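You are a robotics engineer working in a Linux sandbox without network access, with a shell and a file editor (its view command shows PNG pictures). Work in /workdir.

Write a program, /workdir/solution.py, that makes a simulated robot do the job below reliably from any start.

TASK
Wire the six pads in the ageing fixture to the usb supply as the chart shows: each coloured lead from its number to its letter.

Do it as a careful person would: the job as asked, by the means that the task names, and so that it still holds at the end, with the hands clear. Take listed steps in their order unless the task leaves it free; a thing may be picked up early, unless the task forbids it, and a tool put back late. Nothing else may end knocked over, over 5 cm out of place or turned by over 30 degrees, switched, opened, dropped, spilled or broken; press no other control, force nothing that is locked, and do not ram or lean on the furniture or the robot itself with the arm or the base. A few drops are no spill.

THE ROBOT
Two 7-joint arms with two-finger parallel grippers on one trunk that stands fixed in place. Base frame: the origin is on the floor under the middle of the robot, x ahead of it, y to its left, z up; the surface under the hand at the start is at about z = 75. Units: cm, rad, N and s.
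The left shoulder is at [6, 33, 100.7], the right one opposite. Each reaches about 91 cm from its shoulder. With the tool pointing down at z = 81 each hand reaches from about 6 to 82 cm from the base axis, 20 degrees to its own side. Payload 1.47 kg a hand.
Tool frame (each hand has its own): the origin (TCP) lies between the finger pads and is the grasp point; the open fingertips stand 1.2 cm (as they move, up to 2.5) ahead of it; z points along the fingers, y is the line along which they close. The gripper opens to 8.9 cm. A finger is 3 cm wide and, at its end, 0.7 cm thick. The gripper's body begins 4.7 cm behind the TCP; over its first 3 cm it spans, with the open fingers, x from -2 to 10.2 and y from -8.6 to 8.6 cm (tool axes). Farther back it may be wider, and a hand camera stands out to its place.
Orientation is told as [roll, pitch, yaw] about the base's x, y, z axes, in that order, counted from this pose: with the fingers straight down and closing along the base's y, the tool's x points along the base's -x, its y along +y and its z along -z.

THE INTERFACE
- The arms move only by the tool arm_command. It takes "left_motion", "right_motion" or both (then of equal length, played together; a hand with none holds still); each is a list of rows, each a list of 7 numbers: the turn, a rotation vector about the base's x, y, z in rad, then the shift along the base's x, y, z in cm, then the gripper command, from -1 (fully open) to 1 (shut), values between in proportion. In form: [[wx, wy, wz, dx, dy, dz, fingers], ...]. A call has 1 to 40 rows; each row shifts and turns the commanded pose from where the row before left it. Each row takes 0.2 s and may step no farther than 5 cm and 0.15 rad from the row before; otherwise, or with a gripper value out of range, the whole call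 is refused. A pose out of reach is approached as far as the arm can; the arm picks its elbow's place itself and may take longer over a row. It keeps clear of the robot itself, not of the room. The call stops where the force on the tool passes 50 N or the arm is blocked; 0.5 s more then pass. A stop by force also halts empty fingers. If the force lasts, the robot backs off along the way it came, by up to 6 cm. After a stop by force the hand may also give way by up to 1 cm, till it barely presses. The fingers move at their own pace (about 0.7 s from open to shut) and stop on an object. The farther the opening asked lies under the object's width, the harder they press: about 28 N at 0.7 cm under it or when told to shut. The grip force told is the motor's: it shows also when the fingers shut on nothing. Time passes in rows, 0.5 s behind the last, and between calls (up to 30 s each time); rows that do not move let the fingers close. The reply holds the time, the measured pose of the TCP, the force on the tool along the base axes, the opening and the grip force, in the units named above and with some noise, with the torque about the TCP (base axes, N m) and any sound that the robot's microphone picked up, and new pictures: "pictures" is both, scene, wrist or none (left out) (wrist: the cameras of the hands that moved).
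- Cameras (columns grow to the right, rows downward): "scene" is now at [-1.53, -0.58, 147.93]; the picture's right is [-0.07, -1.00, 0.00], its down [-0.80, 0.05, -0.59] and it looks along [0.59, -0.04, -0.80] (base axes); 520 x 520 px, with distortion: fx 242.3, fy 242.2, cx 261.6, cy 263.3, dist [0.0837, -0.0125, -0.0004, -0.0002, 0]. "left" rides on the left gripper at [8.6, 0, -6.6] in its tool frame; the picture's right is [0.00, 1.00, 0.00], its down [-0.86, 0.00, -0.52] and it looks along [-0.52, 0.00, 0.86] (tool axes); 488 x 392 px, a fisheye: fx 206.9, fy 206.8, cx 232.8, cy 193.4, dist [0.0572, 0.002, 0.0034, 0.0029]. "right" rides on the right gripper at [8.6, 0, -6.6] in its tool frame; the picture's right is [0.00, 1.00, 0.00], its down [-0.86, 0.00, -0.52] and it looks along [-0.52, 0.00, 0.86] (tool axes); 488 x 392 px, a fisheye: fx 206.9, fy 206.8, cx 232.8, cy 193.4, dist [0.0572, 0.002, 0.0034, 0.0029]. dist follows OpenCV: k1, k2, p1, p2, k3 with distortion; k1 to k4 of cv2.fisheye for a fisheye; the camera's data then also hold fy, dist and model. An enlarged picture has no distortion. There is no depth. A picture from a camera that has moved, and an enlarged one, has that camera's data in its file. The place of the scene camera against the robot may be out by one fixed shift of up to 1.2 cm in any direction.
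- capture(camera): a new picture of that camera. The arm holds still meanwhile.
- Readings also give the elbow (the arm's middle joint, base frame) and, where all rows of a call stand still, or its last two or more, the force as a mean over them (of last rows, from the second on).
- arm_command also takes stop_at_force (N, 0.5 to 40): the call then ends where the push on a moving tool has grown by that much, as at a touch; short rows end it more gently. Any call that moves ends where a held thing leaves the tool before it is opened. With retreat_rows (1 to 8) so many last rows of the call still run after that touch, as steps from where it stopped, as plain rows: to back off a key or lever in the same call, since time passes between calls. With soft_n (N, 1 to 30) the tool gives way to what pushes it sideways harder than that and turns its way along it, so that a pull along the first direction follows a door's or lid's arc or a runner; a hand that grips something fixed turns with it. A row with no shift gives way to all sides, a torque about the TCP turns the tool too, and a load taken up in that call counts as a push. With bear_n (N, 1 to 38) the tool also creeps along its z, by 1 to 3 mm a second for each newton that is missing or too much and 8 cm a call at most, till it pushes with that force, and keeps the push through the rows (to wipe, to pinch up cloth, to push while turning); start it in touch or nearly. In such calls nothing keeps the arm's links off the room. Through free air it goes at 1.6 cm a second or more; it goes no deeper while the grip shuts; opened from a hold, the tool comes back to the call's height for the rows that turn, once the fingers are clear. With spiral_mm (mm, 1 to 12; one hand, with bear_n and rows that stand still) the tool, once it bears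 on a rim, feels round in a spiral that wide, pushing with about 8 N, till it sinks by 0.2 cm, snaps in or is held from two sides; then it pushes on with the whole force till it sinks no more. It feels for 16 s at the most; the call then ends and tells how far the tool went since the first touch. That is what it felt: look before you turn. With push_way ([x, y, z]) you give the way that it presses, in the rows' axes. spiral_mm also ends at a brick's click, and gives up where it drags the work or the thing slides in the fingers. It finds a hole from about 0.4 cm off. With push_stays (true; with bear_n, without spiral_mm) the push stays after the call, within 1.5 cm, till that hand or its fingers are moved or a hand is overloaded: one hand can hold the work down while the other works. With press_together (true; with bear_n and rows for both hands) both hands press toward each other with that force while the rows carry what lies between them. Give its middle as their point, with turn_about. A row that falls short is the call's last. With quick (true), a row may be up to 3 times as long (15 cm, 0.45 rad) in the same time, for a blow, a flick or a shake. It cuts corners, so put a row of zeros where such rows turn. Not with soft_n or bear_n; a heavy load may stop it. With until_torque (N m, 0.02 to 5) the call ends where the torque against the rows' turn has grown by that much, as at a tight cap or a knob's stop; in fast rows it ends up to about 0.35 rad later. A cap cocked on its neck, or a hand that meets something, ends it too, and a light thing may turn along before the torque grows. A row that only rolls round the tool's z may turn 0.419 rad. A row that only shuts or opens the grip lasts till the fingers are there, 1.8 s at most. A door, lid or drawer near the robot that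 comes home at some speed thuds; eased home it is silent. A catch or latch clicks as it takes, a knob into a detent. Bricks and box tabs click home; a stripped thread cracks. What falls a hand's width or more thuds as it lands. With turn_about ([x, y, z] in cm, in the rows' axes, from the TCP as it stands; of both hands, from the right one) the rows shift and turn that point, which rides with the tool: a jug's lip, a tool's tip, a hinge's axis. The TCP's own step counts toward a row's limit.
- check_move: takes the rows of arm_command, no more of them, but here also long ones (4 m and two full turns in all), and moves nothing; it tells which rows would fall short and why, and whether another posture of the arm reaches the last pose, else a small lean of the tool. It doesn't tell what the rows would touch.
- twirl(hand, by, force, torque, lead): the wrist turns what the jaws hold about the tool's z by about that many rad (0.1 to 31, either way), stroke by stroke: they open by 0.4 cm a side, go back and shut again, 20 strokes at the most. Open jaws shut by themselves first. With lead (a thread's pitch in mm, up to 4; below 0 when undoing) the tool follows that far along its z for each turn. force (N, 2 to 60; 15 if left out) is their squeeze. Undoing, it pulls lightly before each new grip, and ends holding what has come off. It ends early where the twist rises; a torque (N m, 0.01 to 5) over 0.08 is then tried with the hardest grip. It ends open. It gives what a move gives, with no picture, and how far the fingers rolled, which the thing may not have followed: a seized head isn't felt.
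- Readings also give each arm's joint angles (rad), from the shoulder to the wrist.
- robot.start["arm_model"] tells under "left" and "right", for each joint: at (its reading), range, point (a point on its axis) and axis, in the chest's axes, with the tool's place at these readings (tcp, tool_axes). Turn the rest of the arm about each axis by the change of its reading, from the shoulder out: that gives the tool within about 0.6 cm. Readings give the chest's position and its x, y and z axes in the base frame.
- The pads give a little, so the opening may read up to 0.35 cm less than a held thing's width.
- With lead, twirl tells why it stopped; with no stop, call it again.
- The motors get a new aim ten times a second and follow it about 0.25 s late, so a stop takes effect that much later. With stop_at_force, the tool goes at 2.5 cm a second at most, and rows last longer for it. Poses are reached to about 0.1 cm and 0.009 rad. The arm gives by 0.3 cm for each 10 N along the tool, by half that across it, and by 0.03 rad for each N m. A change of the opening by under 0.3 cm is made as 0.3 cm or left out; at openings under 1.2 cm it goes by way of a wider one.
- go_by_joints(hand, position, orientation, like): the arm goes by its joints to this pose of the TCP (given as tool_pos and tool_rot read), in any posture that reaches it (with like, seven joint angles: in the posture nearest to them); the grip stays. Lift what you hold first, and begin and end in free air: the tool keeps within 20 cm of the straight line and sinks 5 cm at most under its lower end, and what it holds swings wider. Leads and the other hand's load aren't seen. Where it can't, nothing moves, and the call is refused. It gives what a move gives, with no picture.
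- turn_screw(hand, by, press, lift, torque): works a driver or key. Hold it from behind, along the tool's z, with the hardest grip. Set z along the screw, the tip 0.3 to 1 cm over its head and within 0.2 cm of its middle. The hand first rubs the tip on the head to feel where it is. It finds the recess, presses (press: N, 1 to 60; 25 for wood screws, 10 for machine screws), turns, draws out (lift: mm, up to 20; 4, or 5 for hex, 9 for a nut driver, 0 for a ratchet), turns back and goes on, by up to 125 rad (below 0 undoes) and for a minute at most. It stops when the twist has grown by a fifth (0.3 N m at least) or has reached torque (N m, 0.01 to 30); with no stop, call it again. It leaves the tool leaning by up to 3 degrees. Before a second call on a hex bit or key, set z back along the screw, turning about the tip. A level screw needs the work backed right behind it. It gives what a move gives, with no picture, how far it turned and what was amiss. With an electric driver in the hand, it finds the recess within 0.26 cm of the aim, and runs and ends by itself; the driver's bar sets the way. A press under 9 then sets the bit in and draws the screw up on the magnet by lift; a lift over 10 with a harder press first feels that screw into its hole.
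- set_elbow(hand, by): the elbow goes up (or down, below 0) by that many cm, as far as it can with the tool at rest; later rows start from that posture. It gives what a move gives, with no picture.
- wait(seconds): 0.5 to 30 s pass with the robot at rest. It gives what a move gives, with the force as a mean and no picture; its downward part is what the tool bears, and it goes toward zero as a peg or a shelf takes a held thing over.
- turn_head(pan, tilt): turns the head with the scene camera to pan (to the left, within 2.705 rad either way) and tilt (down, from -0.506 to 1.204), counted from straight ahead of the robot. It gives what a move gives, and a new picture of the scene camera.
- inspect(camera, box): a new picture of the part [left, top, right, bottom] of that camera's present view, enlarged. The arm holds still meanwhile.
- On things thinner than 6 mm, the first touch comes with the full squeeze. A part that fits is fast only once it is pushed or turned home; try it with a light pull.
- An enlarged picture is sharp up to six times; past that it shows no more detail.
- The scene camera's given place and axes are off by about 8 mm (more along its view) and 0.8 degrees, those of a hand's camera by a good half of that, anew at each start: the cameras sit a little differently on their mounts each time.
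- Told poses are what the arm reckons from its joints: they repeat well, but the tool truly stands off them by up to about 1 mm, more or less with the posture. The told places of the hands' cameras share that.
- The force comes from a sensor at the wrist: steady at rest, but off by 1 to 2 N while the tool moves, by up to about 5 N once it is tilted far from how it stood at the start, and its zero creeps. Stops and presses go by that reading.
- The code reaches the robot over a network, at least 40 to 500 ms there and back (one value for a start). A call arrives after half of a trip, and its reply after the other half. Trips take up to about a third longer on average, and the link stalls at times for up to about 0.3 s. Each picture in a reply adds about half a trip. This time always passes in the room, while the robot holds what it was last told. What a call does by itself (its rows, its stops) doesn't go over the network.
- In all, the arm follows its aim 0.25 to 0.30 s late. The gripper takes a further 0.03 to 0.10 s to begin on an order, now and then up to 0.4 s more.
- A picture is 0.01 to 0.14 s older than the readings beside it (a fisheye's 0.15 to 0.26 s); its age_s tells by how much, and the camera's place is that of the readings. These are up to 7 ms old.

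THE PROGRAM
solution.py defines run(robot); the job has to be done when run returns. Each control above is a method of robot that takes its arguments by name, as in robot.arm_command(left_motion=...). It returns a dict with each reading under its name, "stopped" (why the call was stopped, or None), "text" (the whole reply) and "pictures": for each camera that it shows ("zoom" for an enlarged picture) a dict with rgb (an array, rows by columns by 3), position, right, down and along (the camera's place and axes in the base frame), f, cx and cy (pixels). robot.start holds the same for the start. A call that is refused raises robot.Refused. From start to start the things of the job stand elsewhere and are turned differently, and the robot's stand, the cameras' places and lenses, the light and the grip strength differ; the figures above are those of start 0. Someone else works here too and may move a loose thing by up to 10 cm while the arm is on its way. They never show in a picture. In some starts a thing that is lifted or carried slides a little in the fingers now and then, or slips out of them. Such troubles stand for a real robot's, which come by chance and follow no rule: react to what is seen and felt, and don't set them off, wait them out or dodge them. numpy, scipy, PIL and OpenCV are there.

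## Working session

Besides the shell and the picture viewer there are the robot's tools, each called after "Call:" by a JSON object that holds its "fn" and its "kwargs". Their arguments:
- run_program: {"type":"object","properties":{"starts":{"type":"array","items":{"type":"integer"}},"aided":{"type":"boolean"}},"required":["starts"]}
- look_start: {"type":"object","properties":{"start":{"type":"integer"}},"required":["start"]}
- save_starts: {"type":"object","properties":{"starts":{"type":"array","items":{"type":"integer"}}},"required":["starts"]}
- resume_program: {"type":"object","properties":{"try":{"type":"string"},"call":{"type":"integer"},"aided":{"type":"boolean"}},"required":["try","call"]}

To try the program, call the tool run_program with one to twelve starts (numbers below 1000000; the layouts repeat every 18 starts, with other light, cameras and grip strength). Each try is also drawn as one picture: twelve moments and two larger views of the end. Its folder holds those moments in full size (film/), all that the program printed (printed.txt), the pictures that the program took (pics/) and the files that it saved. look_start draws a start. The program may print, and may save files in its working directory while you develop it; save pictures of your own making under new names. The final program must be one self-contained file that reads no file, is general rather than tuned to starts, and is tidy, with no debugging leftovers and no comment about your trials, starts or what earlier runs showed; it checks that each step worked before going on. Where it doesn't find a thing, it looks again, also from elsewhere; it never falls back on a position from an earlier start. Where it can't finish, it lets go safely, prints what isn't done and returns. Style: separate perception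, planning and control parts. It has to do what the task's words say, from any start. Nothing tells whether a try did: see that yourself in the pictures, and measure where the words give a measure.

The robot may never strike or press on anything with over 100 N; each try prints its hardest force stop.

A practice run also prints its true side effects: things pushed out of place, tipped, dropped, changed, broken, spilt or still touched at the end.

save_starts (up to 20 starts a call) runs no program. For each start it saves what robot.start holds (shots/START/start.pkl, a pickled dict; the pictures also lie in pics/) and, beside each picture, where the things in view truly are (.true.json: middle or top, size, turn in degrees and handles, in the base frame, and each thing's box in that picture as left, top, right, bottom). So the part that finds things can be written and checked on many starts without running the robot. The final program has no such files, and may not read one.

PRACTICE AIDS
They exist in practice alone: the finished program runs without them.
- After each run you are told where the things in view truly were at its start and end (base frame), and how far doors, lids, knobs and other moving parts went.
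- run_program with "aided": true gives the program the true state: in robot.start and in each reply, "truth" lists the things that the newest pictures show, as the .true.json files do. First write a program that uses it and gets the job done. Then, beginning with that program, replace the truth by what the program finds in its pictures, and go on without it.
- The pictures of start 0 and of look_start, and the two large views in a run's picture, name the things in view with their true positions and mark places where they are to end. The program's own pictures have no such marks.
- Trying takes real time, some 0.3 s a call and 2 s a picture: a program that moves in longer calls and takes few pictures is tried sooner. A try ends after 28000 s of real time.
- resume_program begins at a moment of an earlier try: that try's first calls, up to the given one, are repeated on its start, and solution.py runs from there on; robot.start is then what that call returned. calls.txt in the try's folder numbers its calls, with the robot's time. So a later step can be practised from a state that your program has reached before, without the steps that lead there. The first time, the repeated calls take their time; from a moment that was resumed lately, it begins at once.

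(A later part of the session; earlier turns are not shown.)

Call:
{"fn": "run_program", "kwargs": {"starts": [20028,20029,20030,20031,20032,20033,20016,20017,20018,20019,20020,20022]}}

```text
start 20028: the program ran to its end; ended at 1236 s after 546 calls; force stops 0; side effects: none; picture: runs/039_start20028/film.png
truly, at the start (base frame, cm): red test lead middle [38.4, 17.6, 75.2]; wide red plug middle [39.6, 2.2, 75.4], turned -168.0 degrees; small red plug middle [43.8, 3.0, 75.4], turned -168.0 degrees; yellow test lead middle [26.4, -14.4, 75.2]; wide yellow plug middle [28.0, 1.0, 75.4], turned -14.0 degrees; small yellow plug middle [32.1, 0.0, 75.4], turned -14.0 degrees; blue test lead middle [47.6, -21.6, 75.2]; wide blue plug middle [44.9, -7.6, 75.4], turned 24.0 degrees; small blue plug middle [48.8, -5.9, 75.4], turned 24.0 degrees; white test lead middle [47.8, 29.8, 75.2]; wide white plug middle [46.0, 15.8, 75.4], turned 158.0 degrees; small white plug middle [49.9, 14.2, 75.4], turned 158.0 degrees; black test lead middle [28.5, 39.6, 75.2]; wide black plug middle [29.0, 24.1, 75.4], turned -170.0 degrees; small black plug middle [33.1, 24.8, 75.4], turned -170.0 degrees; orange test lead middle [37.5, -21.8, 75.2]
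truly, at the end (base frame, cm): red test lead middle [45.7, 13.1, 76.9]; wide red plug middle [52.1, 31.8, 79.2], turned -90.0 degrees; small red plug middle [52.1, -5.7, 79.2], turned -90.0 degrees; yellow test lead middle [38.8, 12.4, 76.7]; wide yellow plug middle [52.1, 27.3, 79.2], turned -90.0 degrees; small yellow plug middle [52.1, -1.2, 79.2], turned -90.0 degrees; blue test lead middle [40.9, 4.7, 76.3]; wide blue plug middle [52.1, 22.8, 79.2], turned -90.0 degrees; small blue plug middle [52.1, -14.7, 79.2], turned -90.0 degrees; white test lead middle [48.9, 8.8, 76.7]; wide white plug middle [52.1, 18.3, 79.2], turned -90.0 degrees; small white plug middle [52.1, -10.2, 79.3], turned -93.0 degrees; black test lead middle [41.4, -4.7, 77.7]; wide black plug middle [52.1, 13.7, 79.2], turned -90.0 degrees; small black plug middle [52.1, -23.7, 79.2], turned -90.0 degrees; orange test lead middle [39.2, -6.1, 76.7]
The small red plug has slipped from the fingers and has to be taken again.
All leads are plugged in.

start 20029: the program ran to its end; ended at 1170 s after 554 calls; force stops 0; side effects: none; picture: runs/039_start20029/film.png
truly, at the start (base frame, cm): red test lead middle [48.7, 16.1, 75.2]; wide red plug middle [49.8, 0.6, 75.4], turned -168.0 degrees; small red plug middle [53.9, 1.5, 75.4], turned -168.0 degrees; yellow test lead middle [36.5, -41.5, 73.9]; wide yellow plug middle [42.1, -27.3, 75.5], turned -30.0 degrees; small yellow plug middle [45.7, -29.4, 75.4], turned -30.0 degrees; blue test lead middle [63.9, -43.4, 75.3]; wide blue plug middle [59.3, -29.2, 75.4], turned 17.0 degrees; small blue plug middle [63.3, -27.9, 75.4], turned 17.0 degrees; white test lead middle [60.4, 2.5, 75.2]; wide white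 plug middle [60.2, -13.3, 75.4], turned -157.0 degrees; small white plug middle [64.1, -11.7, 75.4], turned -157.0 degrees; black test lead middle [46.4, 3.1, 75.2]; wide black plug middle [46.0, -11.1, 75.4], turned 164.0 degrees; small black plug middle [50.0, -12.3, 75.4], turned 164.0 degrees; orange test lead middle [60.6, -35.4, 75.2]
truly, at the end (base frame, cm): red test lead middle [56.7, -7.2, 76.7]; wide red plug middle [67.1, 11.8, 79.2], turned -89.0 degrees; small red plug middle [67.1, -25.7, 79.2], turned 90.0 degrees; yellow test lead middle [54.4, -8.3, 77.5]; wide yellow plug middle [67.1, 7.3, 79.2], turned -90.0 degrees; small yellow plug middle [67.1, -21.2, 79.2], turned -90.0 degrees; blue test lead middle [59.5, -18.2, 76.7]; wide blue plug middle [67.1, 2.8, 79.2], turned -90.0 degrees; small blue plug middle [67.1, -34.6, 79.2], turned -93.0 degrees; white test lead middle [61.4, -10.8, 77.7]; wide white plug middle [67.1, -1.8, 79.2], turned -89.0 degrees; small white plug middle [67.1, -30.2, 79.2], turned -90.0 degrees; black test lead middle [58.4, -24.8, 76.8]; wide black plug middle [67.1, -6.3, 79.2], turned -89.0 degrees; small black plug middle [67.1, -43.7, 79.2], turned -90.0 degrees; orange test lead middle [63.5, -23.5, 76.2]
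All leads are plugged in.

start 20030: the program ran to its end; ended at 1056 s after 499 calls; force stops 0; side effects: none; picture: runs/039_start20030/film.png
truly, at the start (base frame, cm): red test lead middle [46.3, 24.2, 75.2]; wide red plug middle [45.4, 8.8, 75.4], turned -175.0 degrees; small red plug middle [49.6, 9.1, 75.4], turned -175.0 degrees; yellow test lead middle [41.2, -25.9, 75.2]; wide yellow plug middle [42.6, -10.9, 75.4], turned -7.0 degrees; small yellow plug middle [46.8, -11.4, 75.4], turned -7.0 degrees; blue test lead middle [49.9, -39.4, 75.3]; wide blue plug middle [54.8, -24.9, 75.4], turned -23.0 degrees; small blue plug middle [58.6, -26.5, 75.4], turned -27.0 degrees; white test lead middle [53.8, 12.6, 75.2]; wide white plug middle [55.4, -2.8, 75.4], turned -166.0 degrees; small white plug middle [59.5, -1.9, 75.4], turned -166.0 degrees; black test lead middle [38.9, 19.9, 75.2]; wide black plug middle [37.9, 4.4, 75.4], turned -176.0 degrees; small black plug middle [42.1, 4.7, 75.4], turned -176.0 degrees; orange test lead middle [48.4, -33.7, 75.3]
truly, at the end (base frame, cm): red test lead middle [52.0, -2.3, 76.3]; wide red plug middle [62.1, 16.8, 79.2], turned -90.0 degrees; small red plug middle [62.1, -20.7, 79.2], turned 90.0 degrees; yellow test lead middle [51.7, -4.4, 76.9]; wide yellow plug middle [62.1, 12.3, 79.2], turned -90.0 degrees; small yellow plug middle [62.1, -16.2, 79.2], turned -90.0 degrees; blue test lead middle [57.6, -12.5, 76.3]; wide blue plug middle [62.1, 7.7, 79.2], turned -90.0 degrees; small blue plug middle [62.1, -29.7, 79.2], turned -93.0 degrees; white test lead middle [55.4, -6.4, 76.8]; wide white plug middle [62.0, 3.2, 79.2], turned -88.0 degrees; small white plug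 middle [62.1, -25.2, 79.2], turned -90.0 degrees; black test lead middle [51.7, -19.0, 77.0]; wide black plug middle [62.1, -1.2, 79.2], turned -89.0 degrees; small black plug middle [62.1, -38.7, 79.2], turned -90.0 degrees; orange test lead middle [56.5, -23.2, 76.9]
All leads are plugged in.

start 20031: the program ran to its end; ended at 1014 s after 518 calls; force stops 0; side effects: none; picture: runs/039_start20031/film.png
truly, at the start (base frame, cm): red test lead middle [50.3, 8.5, 75.3]; wide red plug middle [43.5, -5.1, 75.4], turned 161.0 degrees; small red plug middle [47.4, -6.5, 75.4], turned 161.0 degrees; yellow test lead middle [41.1, -22.9, 75.2]; wide yellow plug middle [34.9, -8.6, 75.4], turned 16.0 degrees; small yellow plug middle [39.0, -7.6, 75.4], turned 16.0 degrees; blue test lead middle [54.1, -33.0, 75.2]; wide blue plug middle [50.9, -17.9, 75.4], turned 4.0 degrees; small blue plug middle [55.1, -17.5, 75.4], turned 4.0 degrees; white test lead middle [44.5, 22.2, 75.2]; wide white plug middle [49.5, 7.5, 75.4], turned -153.0 degrees; small white plug middle [53.2, 9.4, 75.4], turned -153.0 degrees; black test lead middle [31.5, 26.6, 75.2]; wide black plug middle [31.1, 11.1, 75.4], turned -174.0 degrees; small black plug middle [35.3, 11.6, 75.4], turned -174.0 degrees; orange test lead middle [39.6, -34.1, 75.3]
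truly, at the end (base frame, cm): red test lead middle [52.5, 3.3, 76.4]; wide red plug middle [57.1, 21.8, 79.2], turned -90.0 degrees; small red plug middle [57.1, -15.7, 79.2], turned -90.0 degrees; yellow test lead middle [43.9, 2.7, 76.5]; wide yellow plug middle [57.1, 17.3, 79.2], turned -90.0 degrees; small yellow plug middle [57.1, -11.2, 79.2], turned -90.0 degrees; blue test lead middle [50.3, -8.1, 76.7]; wide blue plug middle [57.1, 12.8, 79.2], turned -89.0 degrees; small blue plug middle [57.1, -24.7, 79.2], turned -90.0 degrees; white test lead middle [51.4, -0.9, 76.7]; wide white plug middle [57.1, 8.3, 79.2], turned -89.0 degrees; small white plug middle [57.1, -20.2, 79.1], turned -92.0 degrees; black test lead middle [45.9, -14.4, 76.9]; wide black plug middle [57.1, 3.8, 79.2], turned -89.0 degrees; small black plug middle [57.1, -33.7, 79.2], turned 89.0 degrees; orange test lead middle [48.5, -18.0, 76.5]
All leads are plugged in.

start 20032: the program ran to its end; ended at 1493 s after 649 calls; force stops 0; side effects: none; picture: runs/039_start20032/film.png
truly, at the start (base frame, cm): red test lead middle [56.7, -0.1, 75.2]; wide red plug middle [60.3, -13.2, 75.4], turned 178.0 degrees; small red plug middle [64.5, -13.4, 75.4], turned 178.0 degrees; yellow test lead middle [47.2, -23.6, 75.3]; wide yellow plug middle [46.6, -9.1, 75.4], turned 13.0 degrees; small yellow plug middle [50.7, -8.1, 75.4], turned 13.0 degrees; blue test lead middle [64.3, -37.9, 75.2]; wide blue plug middle [58.7, -23.5, 75.4], turned 13.0 degrees; small blue plug middle [62.8, -22.5, 75.4], turned 13.0 degrees; white test lead middle [60.2, 11.8, 75.2]; wide white plug middle [59.8, -3.7, 75.4], turned -174.0 degrees; small white plug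 middle [63.9, -3.2, 75.4], turned -174.0 degrees; black test lead middle [44.6, 15.8, 75.2]; wide black plug middle [45.1, 0.3, 75.4], turned -170.0 degrees; small black plug middle [49.3, 1.0, 75.4], turned -170.0 degrees; orange test lead middle [44.4, -31.4, 75.2]
truly, at the end (base frame, cm): red test lead middle [62.1, -2.9, 76.5]; wide red plug middle [67.1, 16.8, 79.2], turned -90.0 degrees; small red plug middle [67.1, -20.7, 79.2], turned -90.0 degrees; yellow test lead middle [57.1, -2.8, 76.8]; wide yellow plug middle [67.1, 12.3, 79.2], turned -90.0 degrees; small yellow plug middle [67.1, -16.2, 79.2], turned -90.0 degrees; blue test lead middle [60.5, -13.4, 76.5]; wide blue plug middle [67.1, 7.8, 79.2], turned -90.0 degrees; small blue plug middle [67.1, -29.7, 79.2], turned -92.0 degrees; white test lead middle [58.3, -9.1, 76.4]; wide white plug middle [67.1, 3.3, 79.2], turned -90.0 degrees; small white plug middle [67.1, -25.2, 79.2], turned -90.0 degrees; black test lead middle [56.6, -20.4, 77.2]; wide black plug middle [67.0, -1.2, 79.2], turned -89.0 degrees; small black plug middle [67.1, -38.7, 79.2], turned 89.0 degrees; orange test lead middle [59.7, -22.4, 76.8]
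All leads are plugged in.

start 20033: the program ran to its end; ended at 1613 s after 868 calls; force stops 0; side effects: none; picture: runs/039_start20033/film.png
truly, at the start (base frame, cm): red test lead middle [34.8, 26.9, 75.3]; wide red plug middle [41.6, 12.9, 75.4], turned -146.0 degrees; small red plug middle [45.3, 15.6, 75.5], turned -148.0 degrees; yellow test lead middle [40.6, -25.5, 75.4]; wide yellow plug middle [32.1, -13.0, 75.4], turned 19.0 degrees; small yellow plug middle [34.5, -11.2, 75.4], turned 25.0 degrees; blue test lead middle [54.3, -24.2, 75.2]; wide blue plug middle [49.4, -9.5, 75.4], turned 10.0 degrees; small blue plug middle [53.6, -8.8, 75.4], turned 10.0 degrees; white test lead middle [53.8, 19.9, 75.2]; wide white plug middle [50.4, 4.8, 75.4], turned 175.0 degrees; small white plug middle [54.5, 4.4, 75.4], turned 175.0 degrees; black test lead middle [41.9, 27.5, 75.3]; wide black plug middle [32.3, 15.5, 75.5], turned 150.0 degrees; small black plug middle [36.2, 12.9, 75.5], turned 149.0 degrees; orange test lead middle [40.9, -15.9, 75.2]
truly, at the end (base frame, cm): red test lead middle [50.0, 4.5, 76.7]; wide red plug middle [57.1, 26.7, 79.2], turned -87.0 degrees; small red plug middle [57.1, -10.8, 79.2], turned -89.0 degrees; yellow test lead middle [43.8, 8.0, 76.8]; wide yellow plug middle [57.1, 22.3, 79.2], turned -90.0 degrees; small yellow plug middle [57.1, -6.2, 79.2], turned -90.0 degrees; blue test lead middle [51.7, -3.8, 76.6]; wide blue plug middle [57.1, 17.8, 79.2], turned -90.0 degrees; small blue plug middle [57.1, -19.7, 79.2], turned -91.0 degrees; white test lead middle [53.4, 3.2, 76.4]; wide white plug middle [57.1, 13.3, 79.2], turned -90.0 degrees; small white plug middle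 [57.1, -15.3, 79.2], turned -90.0 degrees; black test lead middle [49.3, -8.7, 78.0]; wide black plug middle [57.1, 8.8, 79.2], turned -90.0 degrees; small black plug middle [57.1, -28.7, 79.2], turned 88.0 degrees; orange test lead middle [45.2, -9.5, 78.1]
The wide red plug has come out of its socket and has to go in again.
The wide black plug has come out of its socket and has to go in again.
All leads are plugged in.

start 20016: the program ran to its end; ended at 952 s after 484 calls; force stops 0; side effects: none; picture: runs/039_start20016/film.png
truly, at the start (base frame, cm): red test lead middle [50.3, 7.9, 75.2]; wide red plug middle [52.2, -7.4, 75.4], turned -168.0 degrees; small red plug middle [56.3, -6.5, 75.4], turned -168.0 degrees; yellow test lead middle [35.1, -20.0, 75.2]; wide yellow plug middle [37.8, -4.8, 75.4], turned -18.0 degrees; small yellow plug middle [41.8, -6.1, 75.4], turned -18.0 degrees; blue test lead middle [57.2, -34.3, 75.2]; wide blue plug middle [54.6, -19.9, 75.4], turned 18.0 degrees; small blue plug middle [58.6, -18.5, 75.4], turned 18.0 degrees; white test lead middle [53.9, 22.0, 75.2]; wide white plug middle [54.0, 6.5, 75.4], turned -172.0 degrees; small white plug middle [58.2, 7.1, 75.4], turned -172.0 degrees; black test lead middle [37.7, 21.1, 75.2]; wide black plug middle [39.7, 5.7, 75.4], turned -165.0 degrees; small black plug middle [43.8, 6.8, 75.4], turned -165.0 degrees; orange test lead middle [40.1, -28.9, 75.2]
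truly, at the end (base frame, cm): red test lead middle [54.4, 4.7, 77.9]; wide red plug middle [62.1, 21.8, 79.3], turned -90.0 degrees; small red plug middle [62.1, -15.7, 79.2], turned -90.0 degrees; yellow test lead middle [50.9, 2.9, 77.2]; wide yellow plug middle [62.1, 17.3, 79.2], turned 90.0 degrees; small yellow plug middle [62.1, -11.2, 79.2], turned -90.0 degrees; blue test lead middle [55.5, -8.2, 76.6]; wide blue plug middle [62.1, 12.8, 79.2], turned -89.0 degrees; small blue plug middle [62.1, -24.7, 79.2], turned -90.0 degrees; white test lead middle [58.9, -2.0, 76.5]; wide white plug middle [62.1, 8.3, 79.2], turned -90.0 degrees; small white plug middle [62.1, -20.2, 79.2], turned -91.0 degrees; black test lead middle [50.8, -14.7, 77.2]; wide black plug middle [62.1, 3.8, 79.2], turned -90.0 degrees; small black plug middle [62.1, -33.7, 79.2], turned -90.0 degrees; orange test lead middle [51.4, -16.9, 76.4]
All leads are plugged in.

start 20017: the program ran to its end; ended at 1340 s after 667 calls; force stops 0; side effects: none; picture: runs/039_start20017/film.png
truly, at the start (base frame, cm): red test lead middle [54.8, 1.9, 75.3]; wide red plug middle [52.6, -13.7, 75.4], turned -179.0 degrees; small red plug middle [56.9, -13.2, 75.4], turned 179.0 degrees; yellow test lead middle [39.3, -34.4, 75.2]; wide yellow plug middle [36.4, -19.2, 75.4], turned 3.0 degrees; small yellow plug middle [40.6, -18.9, 75.4], turned 3.0 degrees; blue test lead middle [55.3, -35.9, 75.3]; wide blue plug middle [55.9, -20.3, 75.4], turned -11.0 degrees; small blue plug middle [60.2, -21.3, 75.4], turned -11.0 degrees; white test lead middle [58.4, 9.2, 75.3]; wide white plug middle [54.7, -5.8, 75.4], turned 171.0 degrees; small white plug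 middle [58.9, -6.3, 75.4], turned 175.0 degrees; black test lead middle [54.1, 6.3, 75.4]; wide black plug middle [42.7, -5.3, 75.4], turned 144.0 degrees; small black plug middle [47.4, -6.8, 75.5], turned 140.0 degrees; orange test lead middle [53.3, -43.1, 75.3]
truly, at the end (base frame, cm): red test lead middle [53.9, -9.6, 77.6]; wide red plug middle [62.1, 11.8, 79.2], turned -89.0 degrees; small red plug middle [62.1, -25.7, 79.2], turned 90.0 degrees; yellow test lead middle [50.7, -8.9, 77.4]; wide yellow plug middle [62.1, 7.3, 79.2], turned -90.0 degrees; small yellow plug middle [62.1, -21.2, 79.2], turned -90.0 degrees; blue test lead middle [55.0, -17.9, 77.2]; wide blue plug middle [62.1, 2.8, 79.2], turned -90.0 degrees; small blue plug middle [62.1, -34.7, 79.2], turned -91.0 degrees; white test lead middle [58.5, -11.3, 78.1]; wide white plug middle [62.1, -1.7, 79.2], turned -90.0 degrees; small white plug middle [62.1, -30.2, 79.2], turned -91.0 degrees; black test lead middle [56.6, -19.6, 78.6]; wide black plug middle [62.1, -6.2, 79.2], turned -89.0 degrees; small black plug middle [62.1, -43.7, 79.2], turned -91.0 degrees; orange test lead middle [58.2, -26.7, 76.5]
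All leads are plugged in.

start 20018: the program ran to its end; ended at 1284 s after 535 calls; force stops 0; side effects: none; picture: runs/039_start20018/film.png
truly, at the start (base frame, cm): red test lead middle [52.7, 21.9, 75.4]; wide red plug middle [45.5, 7.9, 75.4], turned 160.0 degrees; small red plug middle [49.6, 7.1, 75.4], turned 160.0 degrees; yellow test lead middle [41.6, -23.8, 75.2]; wide yellow plug middle [39.0, -8.5, 75.4], turned 2.0 degrees; small yellow plug middle [43.2, -8.4, 75.4], turned 2.0 degrees; blue test lead middle [56.3, -26.4, 75.2]; wide blue plug middle [56.2, -10.6, 75.4], turned -23.0 degrees; small blue plug middle [60.1, -12.2, 75.4], turned -23.0 degrees; white test lead middle [56.2, 18.2, 75.2]; wide white plug middle [55.7, 3.1, 75.4], turned 178.0 degrees; small white plug middle [59.9, 2.9, 75.4], turned -173.0 degrees; black test lead middle [40.8, 23.5, 75.2]; wide black plug middle [35.6, 8.9, 75.4], turned 168.0 degrees; small black plug middle [39.7, 8.1, 75.4], turned 168.0 degrees; orange test lead middle [50.8, -32.4, 75.2]
truly, at the end (base frame, cm): red test lead middle [56.5, -0.5, 78.4]; wide red plug middle [62.1, 16.8, 79.2], turned -90.0 degrees; small red plug middle [62.1, -20.7, 79.2], turned 90.0 degrees; yellow test lead middle [52.1, -5.0, 77.0]; wide yellow plug middle [62.1, 12.2, 79.2], turned -88.0 degrees; small yellow plug middle [62.1, -16.2, 79.2], turned -90.0 degrees; blue test lead middle [55.1, -11.5, 76.8]; wide blue plug middle [62.1, 7.8, 79.2], turned -90.0 degrees; small blue plug middle [62.1, -29.7, 79.2], turned -91.0 degrees; white test lead middle [56.5, -9.4, 76.4]; wide white plug middle [62.1, 3.3, 79.2], turned -90.0 degrees; small white plug middle [62.1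, -25.2, 79.2], turned -90.0 degrees; black test lead middle [50.7, -19.9, 77.5]; wide black plug middle [62.1, -1.2, 79.2], turned -90.0 degrees; small black plug middle [62.1, -38.7, 79.3], turned 90.0 degrees; orange test lead middle [51.9, -20.0, 77.3]
All leads are plugged in.

start 20019: the program ran to its end; ended at 1179 s after 519 calls; force stops 0; side effects: none; picture: runs/039_start20019/film.png
truly, at the start (base frame, cm): red test lead middle [34.7, 18.9, 75.3]; wide red plug middle [41.4, 5.3, 75.4], turned -146.0 degrees; small red plug middle [44.9, 7.7, 75.4], turned -146.0 degrees; yellow test lead middle [39.3, -29.7, 75.2]; wide yellow plug middle [32.1, -16.0, 75.4], turned 20.0 degrees; small yellow plug middle [36.1, -14.6, 75.4], turned 20.0 degrees; blue test lead middle [52.6, -21.6, 75.2]; wide blue plug middle [50.8, -6.9, 75.4], turned 13.0 degrees; small blue plug middle [54.9, -5.9, 75.4], turned 13.0 degrees; white test lead middle [54.8, 22.5, 75.2]; wide white plug middle [51.9, 7.3, 75.4], turned 177.0 degrees; small white plug middle [56.1, 7.0, 75.4], turned 177.0 degrees; black test lead middle [44.0, 28.2, 75.2]; wide black plug middle [33.9, 16.4, 75.4], turned 147.0 degrees; small black plug middle [37.4, 14.1, 75.4], turned 147.0 degrees; orange test lead middle [38.2, -22.5, 75.3]
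truly, at the end (base frame, cm): red test lead middle [51.4, 2.2, 78.3]; wide red plug middle [57.1, 21.7, 79.2], turned -88.0 degrees; small red plug middle [57.1, -15.8, 79.2], turned -90.0 degrees; yellow test lead middle [43.8, 2.6, 76.8]; wide yellow plug middle [57.1, 17.3, 79.2], turned -90.0 degrees; small yellow plug middle [57.1, -11.2, 79.2], turned -90.0 degrees; blue test lead middle [51.3, -6.4, 76.4]; wide blue plug middle [57.1, 12.8, 79.2], turned -90.0 degrees; small blue plug middle [57.1, -24.7, 79.2], turned -92.0 degrees; white test lead middle [53.1, -1.9, 76.5]; wide white plug middle [57.1, 8.2, 79.2], turned -89.0 degrees; small white plug middle [57.1, -20.2, 79.2], turned -90.0 degrees; black test lead middle [48.9, -12.1, 77.0]; wide black plug middle [57.1, 3.8, 79.2], turned -90.0 degrees; small black plug middle [57.1, -33.7, 79.2], turned -90.0 degrees; orange test lead middle [49.1, -14.9, 76.7]
All leads are plugged in.

start 20020: the program ran to its end; ended at 1268 s after 627 calls; force stops 0; side effects: none; picture: runs/039_start20020/film.png
truly, at the start (base frame, cm): red test lead middle [40.9, 29.9, 75.2]; wide red plug middle [37.8, 14.8, 75.4], turned 176.0 degrees; small red plug middle [42.0, 14.5, 75.4], turned 176.0 degrees; yellow test lead middle [36.9, -33.7, 75.2]; wide yellow plug middle [26.8, -22.0, 75.4], turned 33.0 degrees; small yellow plug middle [30.4, -19.7, 75.4], turned 33.0 degrees; blue test lead middle [48.1, -34.9, 75.2]; wide blue plug middle [43.8, -20.0, 75.4], turned 8.0 degrees; small blue plug middle [48.0, -19.4, 75.4], turned 8.0 degrees; white test lead middle [48.1, 28.4, 75.2]; wide white plug middle [46.0, 14.1, 75.4], turned 161.0 degrees; small white plug middle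 [50.0, 12.7, 75.4], turned 161.0 degrees; black test lead middle [32.8, 16.4, 75.2]; wide black plug middle [29.2, 1.3, 75.4], turned 174.0 degrees; small black plug middle [33.4, 0.9, 75.4], turned 174.0 degrees; orange test lead middle [45.4, -27.1, 75.3]
truly, at the end (base frame, cm): red test lead middle [47.2, 4.4, 77.2]; wide red plug middle [52.1, 21.8, 79.2], turned -90.0 degrees; small red plug middle [52.1, -15.7, 79.2], turned 90.0 degrees; yellow test lead middle [38.8, 2.5, 76.7]; wide yellow plug middle [52.1, 17.3, 79.2], turned -90.0 degrees; small yellow plug middle [52.1, -11.2, 79.2], turned -90.0 degrees; blue test lead middle [46.9, -8.2, 77.6]; wide blue plug middle [52.1, 12.7, 79.2], turned -90.0 degrees; small blue plug middle [52.1, -24.7, 79.2], turned -90.0 degrees; white test lead middle [48.0, -7.2, 76.5]; wide white plug middle [52.1, 8.3, 79.2], turned -90.0 degrees; small white plug middle [52.1, -20.2, 79.2], turned -90.0 degrees; black test lead middle [41.2, -14.7, 76.9]; wide black plug middle [52.1, 3.8, 79.2], turned -90.0 degrees; small black plug middle [52.1, -33.7, 79.2], turned 90.0 degrees; orange test lead middle [45.9, -15.8, 76.9]
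All leads are plugged in.

start 20022: the program ran to its end; ended at 1117 s after 541 calls; force stops 0; side effects: none; picture: runs/039_start20022/film.png
truly, at the start (base frame, cm): red test lead middle [37.2, 34.8, 75.2]; wide red plug middle [39.4, 19.6, 75.4], turned -173.0 degrees; small red plug middle [43.3, 20.7, 75.4], turned -164.0 degrees; yellow test lead middle [36.2, -11.2, 75.2]; wide yellow plug middle [32.6, 2.5, 75.4], turned 28.0 degrees; small yellow plug middle [36.3, 4.5, 75.4], turned 28.0 degrees; blue test lead middle [52.6, -13.3, 75.2]; wide blue plug middle [50.9, 1.4, 75.4], turned 13.0 degrees; small blue plug middle [55.0, 2.3, 75.4], turned 13.0 degrees; white test lead middle [51.7, 26.5, 75.2]; wide white plug middle [50.1, 11.1, 75.4], turned -178.0 degrees; small white plug middle [54.3, 11.2, 75.4], turned -178.0 degrees; black test lead middle [34.4, 29.1, 75.3]; wide black plug middle [30.9, 13.8, 75.4], turned 174.0 degrees; small black plug middle [34.8, 13.8, 75.4], turned 178.0 degrees; orange test lead middle [40.9, -19.2, 75.2]
truly, at the end (base frame, cm): red test lead middle [47.3, 13.1, 76.7]; wide red plug middle [57.1, 31.8, 79.2], turned -90.0 degrees; small red plug middle [57.1, -5.8, 79.2], turned -90.0 degrees; yellow test lead middle [43.9, 13.7, 76.7]; wide yellow plug middle [57.1, 27.3, 79.2], turned -90.0 degrees; small yellow plug middle [57.1, -1.2, 79.2], turned -90.0 degrees; blue test lead middle [45.6, 3.2, 76.5]; wide blue plug middle [57.1, 22.7, 79.2], turned -89.0 degrees; small blue plug middle [57.1, -14.7, 79.2], turned -90.0 degrees; white test lead middle [53.2, 8.2, 76.5]; wide white plug middle [57.1, 18.3, 79.2], turned -90.0 degrees; small white plug middle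 [57.1, -10.3, 79.2], turned -90.0 degrees; black test lead middle [47.9, -3.7, 77.5]; wide black plug middle [57.1, 13.8, 79.2], turned -90.0 degrees; small black plug middle [57.1, -23.8, 79.2], turned -90.0 degrees; orange test lead middle [46.7, -7.5, 76.5]
All leads are plugged in.
```

```bash
cd /workdir; cat > orv.py <<'E'
import glob,sys,cv2,numpy as np
tiles=[]
for d in sorted(glob.glob('runs/%s_start*'%sys.argv[1])):
    z=sorted(glob.glob(d+'/pics/*zoom.png'),key=lambda p:int(p.split('/')[-1].split('_')[0]))[-4:]
    ims=[cv2.resize(cv2.imread(p),(250,250),interpolation=cv2.INTER_AREA) for p in z[1:3]]
    t=np.hstack(ims); cv2.putText(t,d.split('start')[1],(5,20),0,0.6,(0,0,255),2); tiles.append(cv2.copyMakeBorder(t,2,2,4,4,0))
rows=[np.hstack(tiles[i:i+3]) for i in range(0,len(tiles),3)]
cv2.imwrite('view/a.png',np.vstack(rows))
E
python3 orv.py 039
```

```text
(no output)
```

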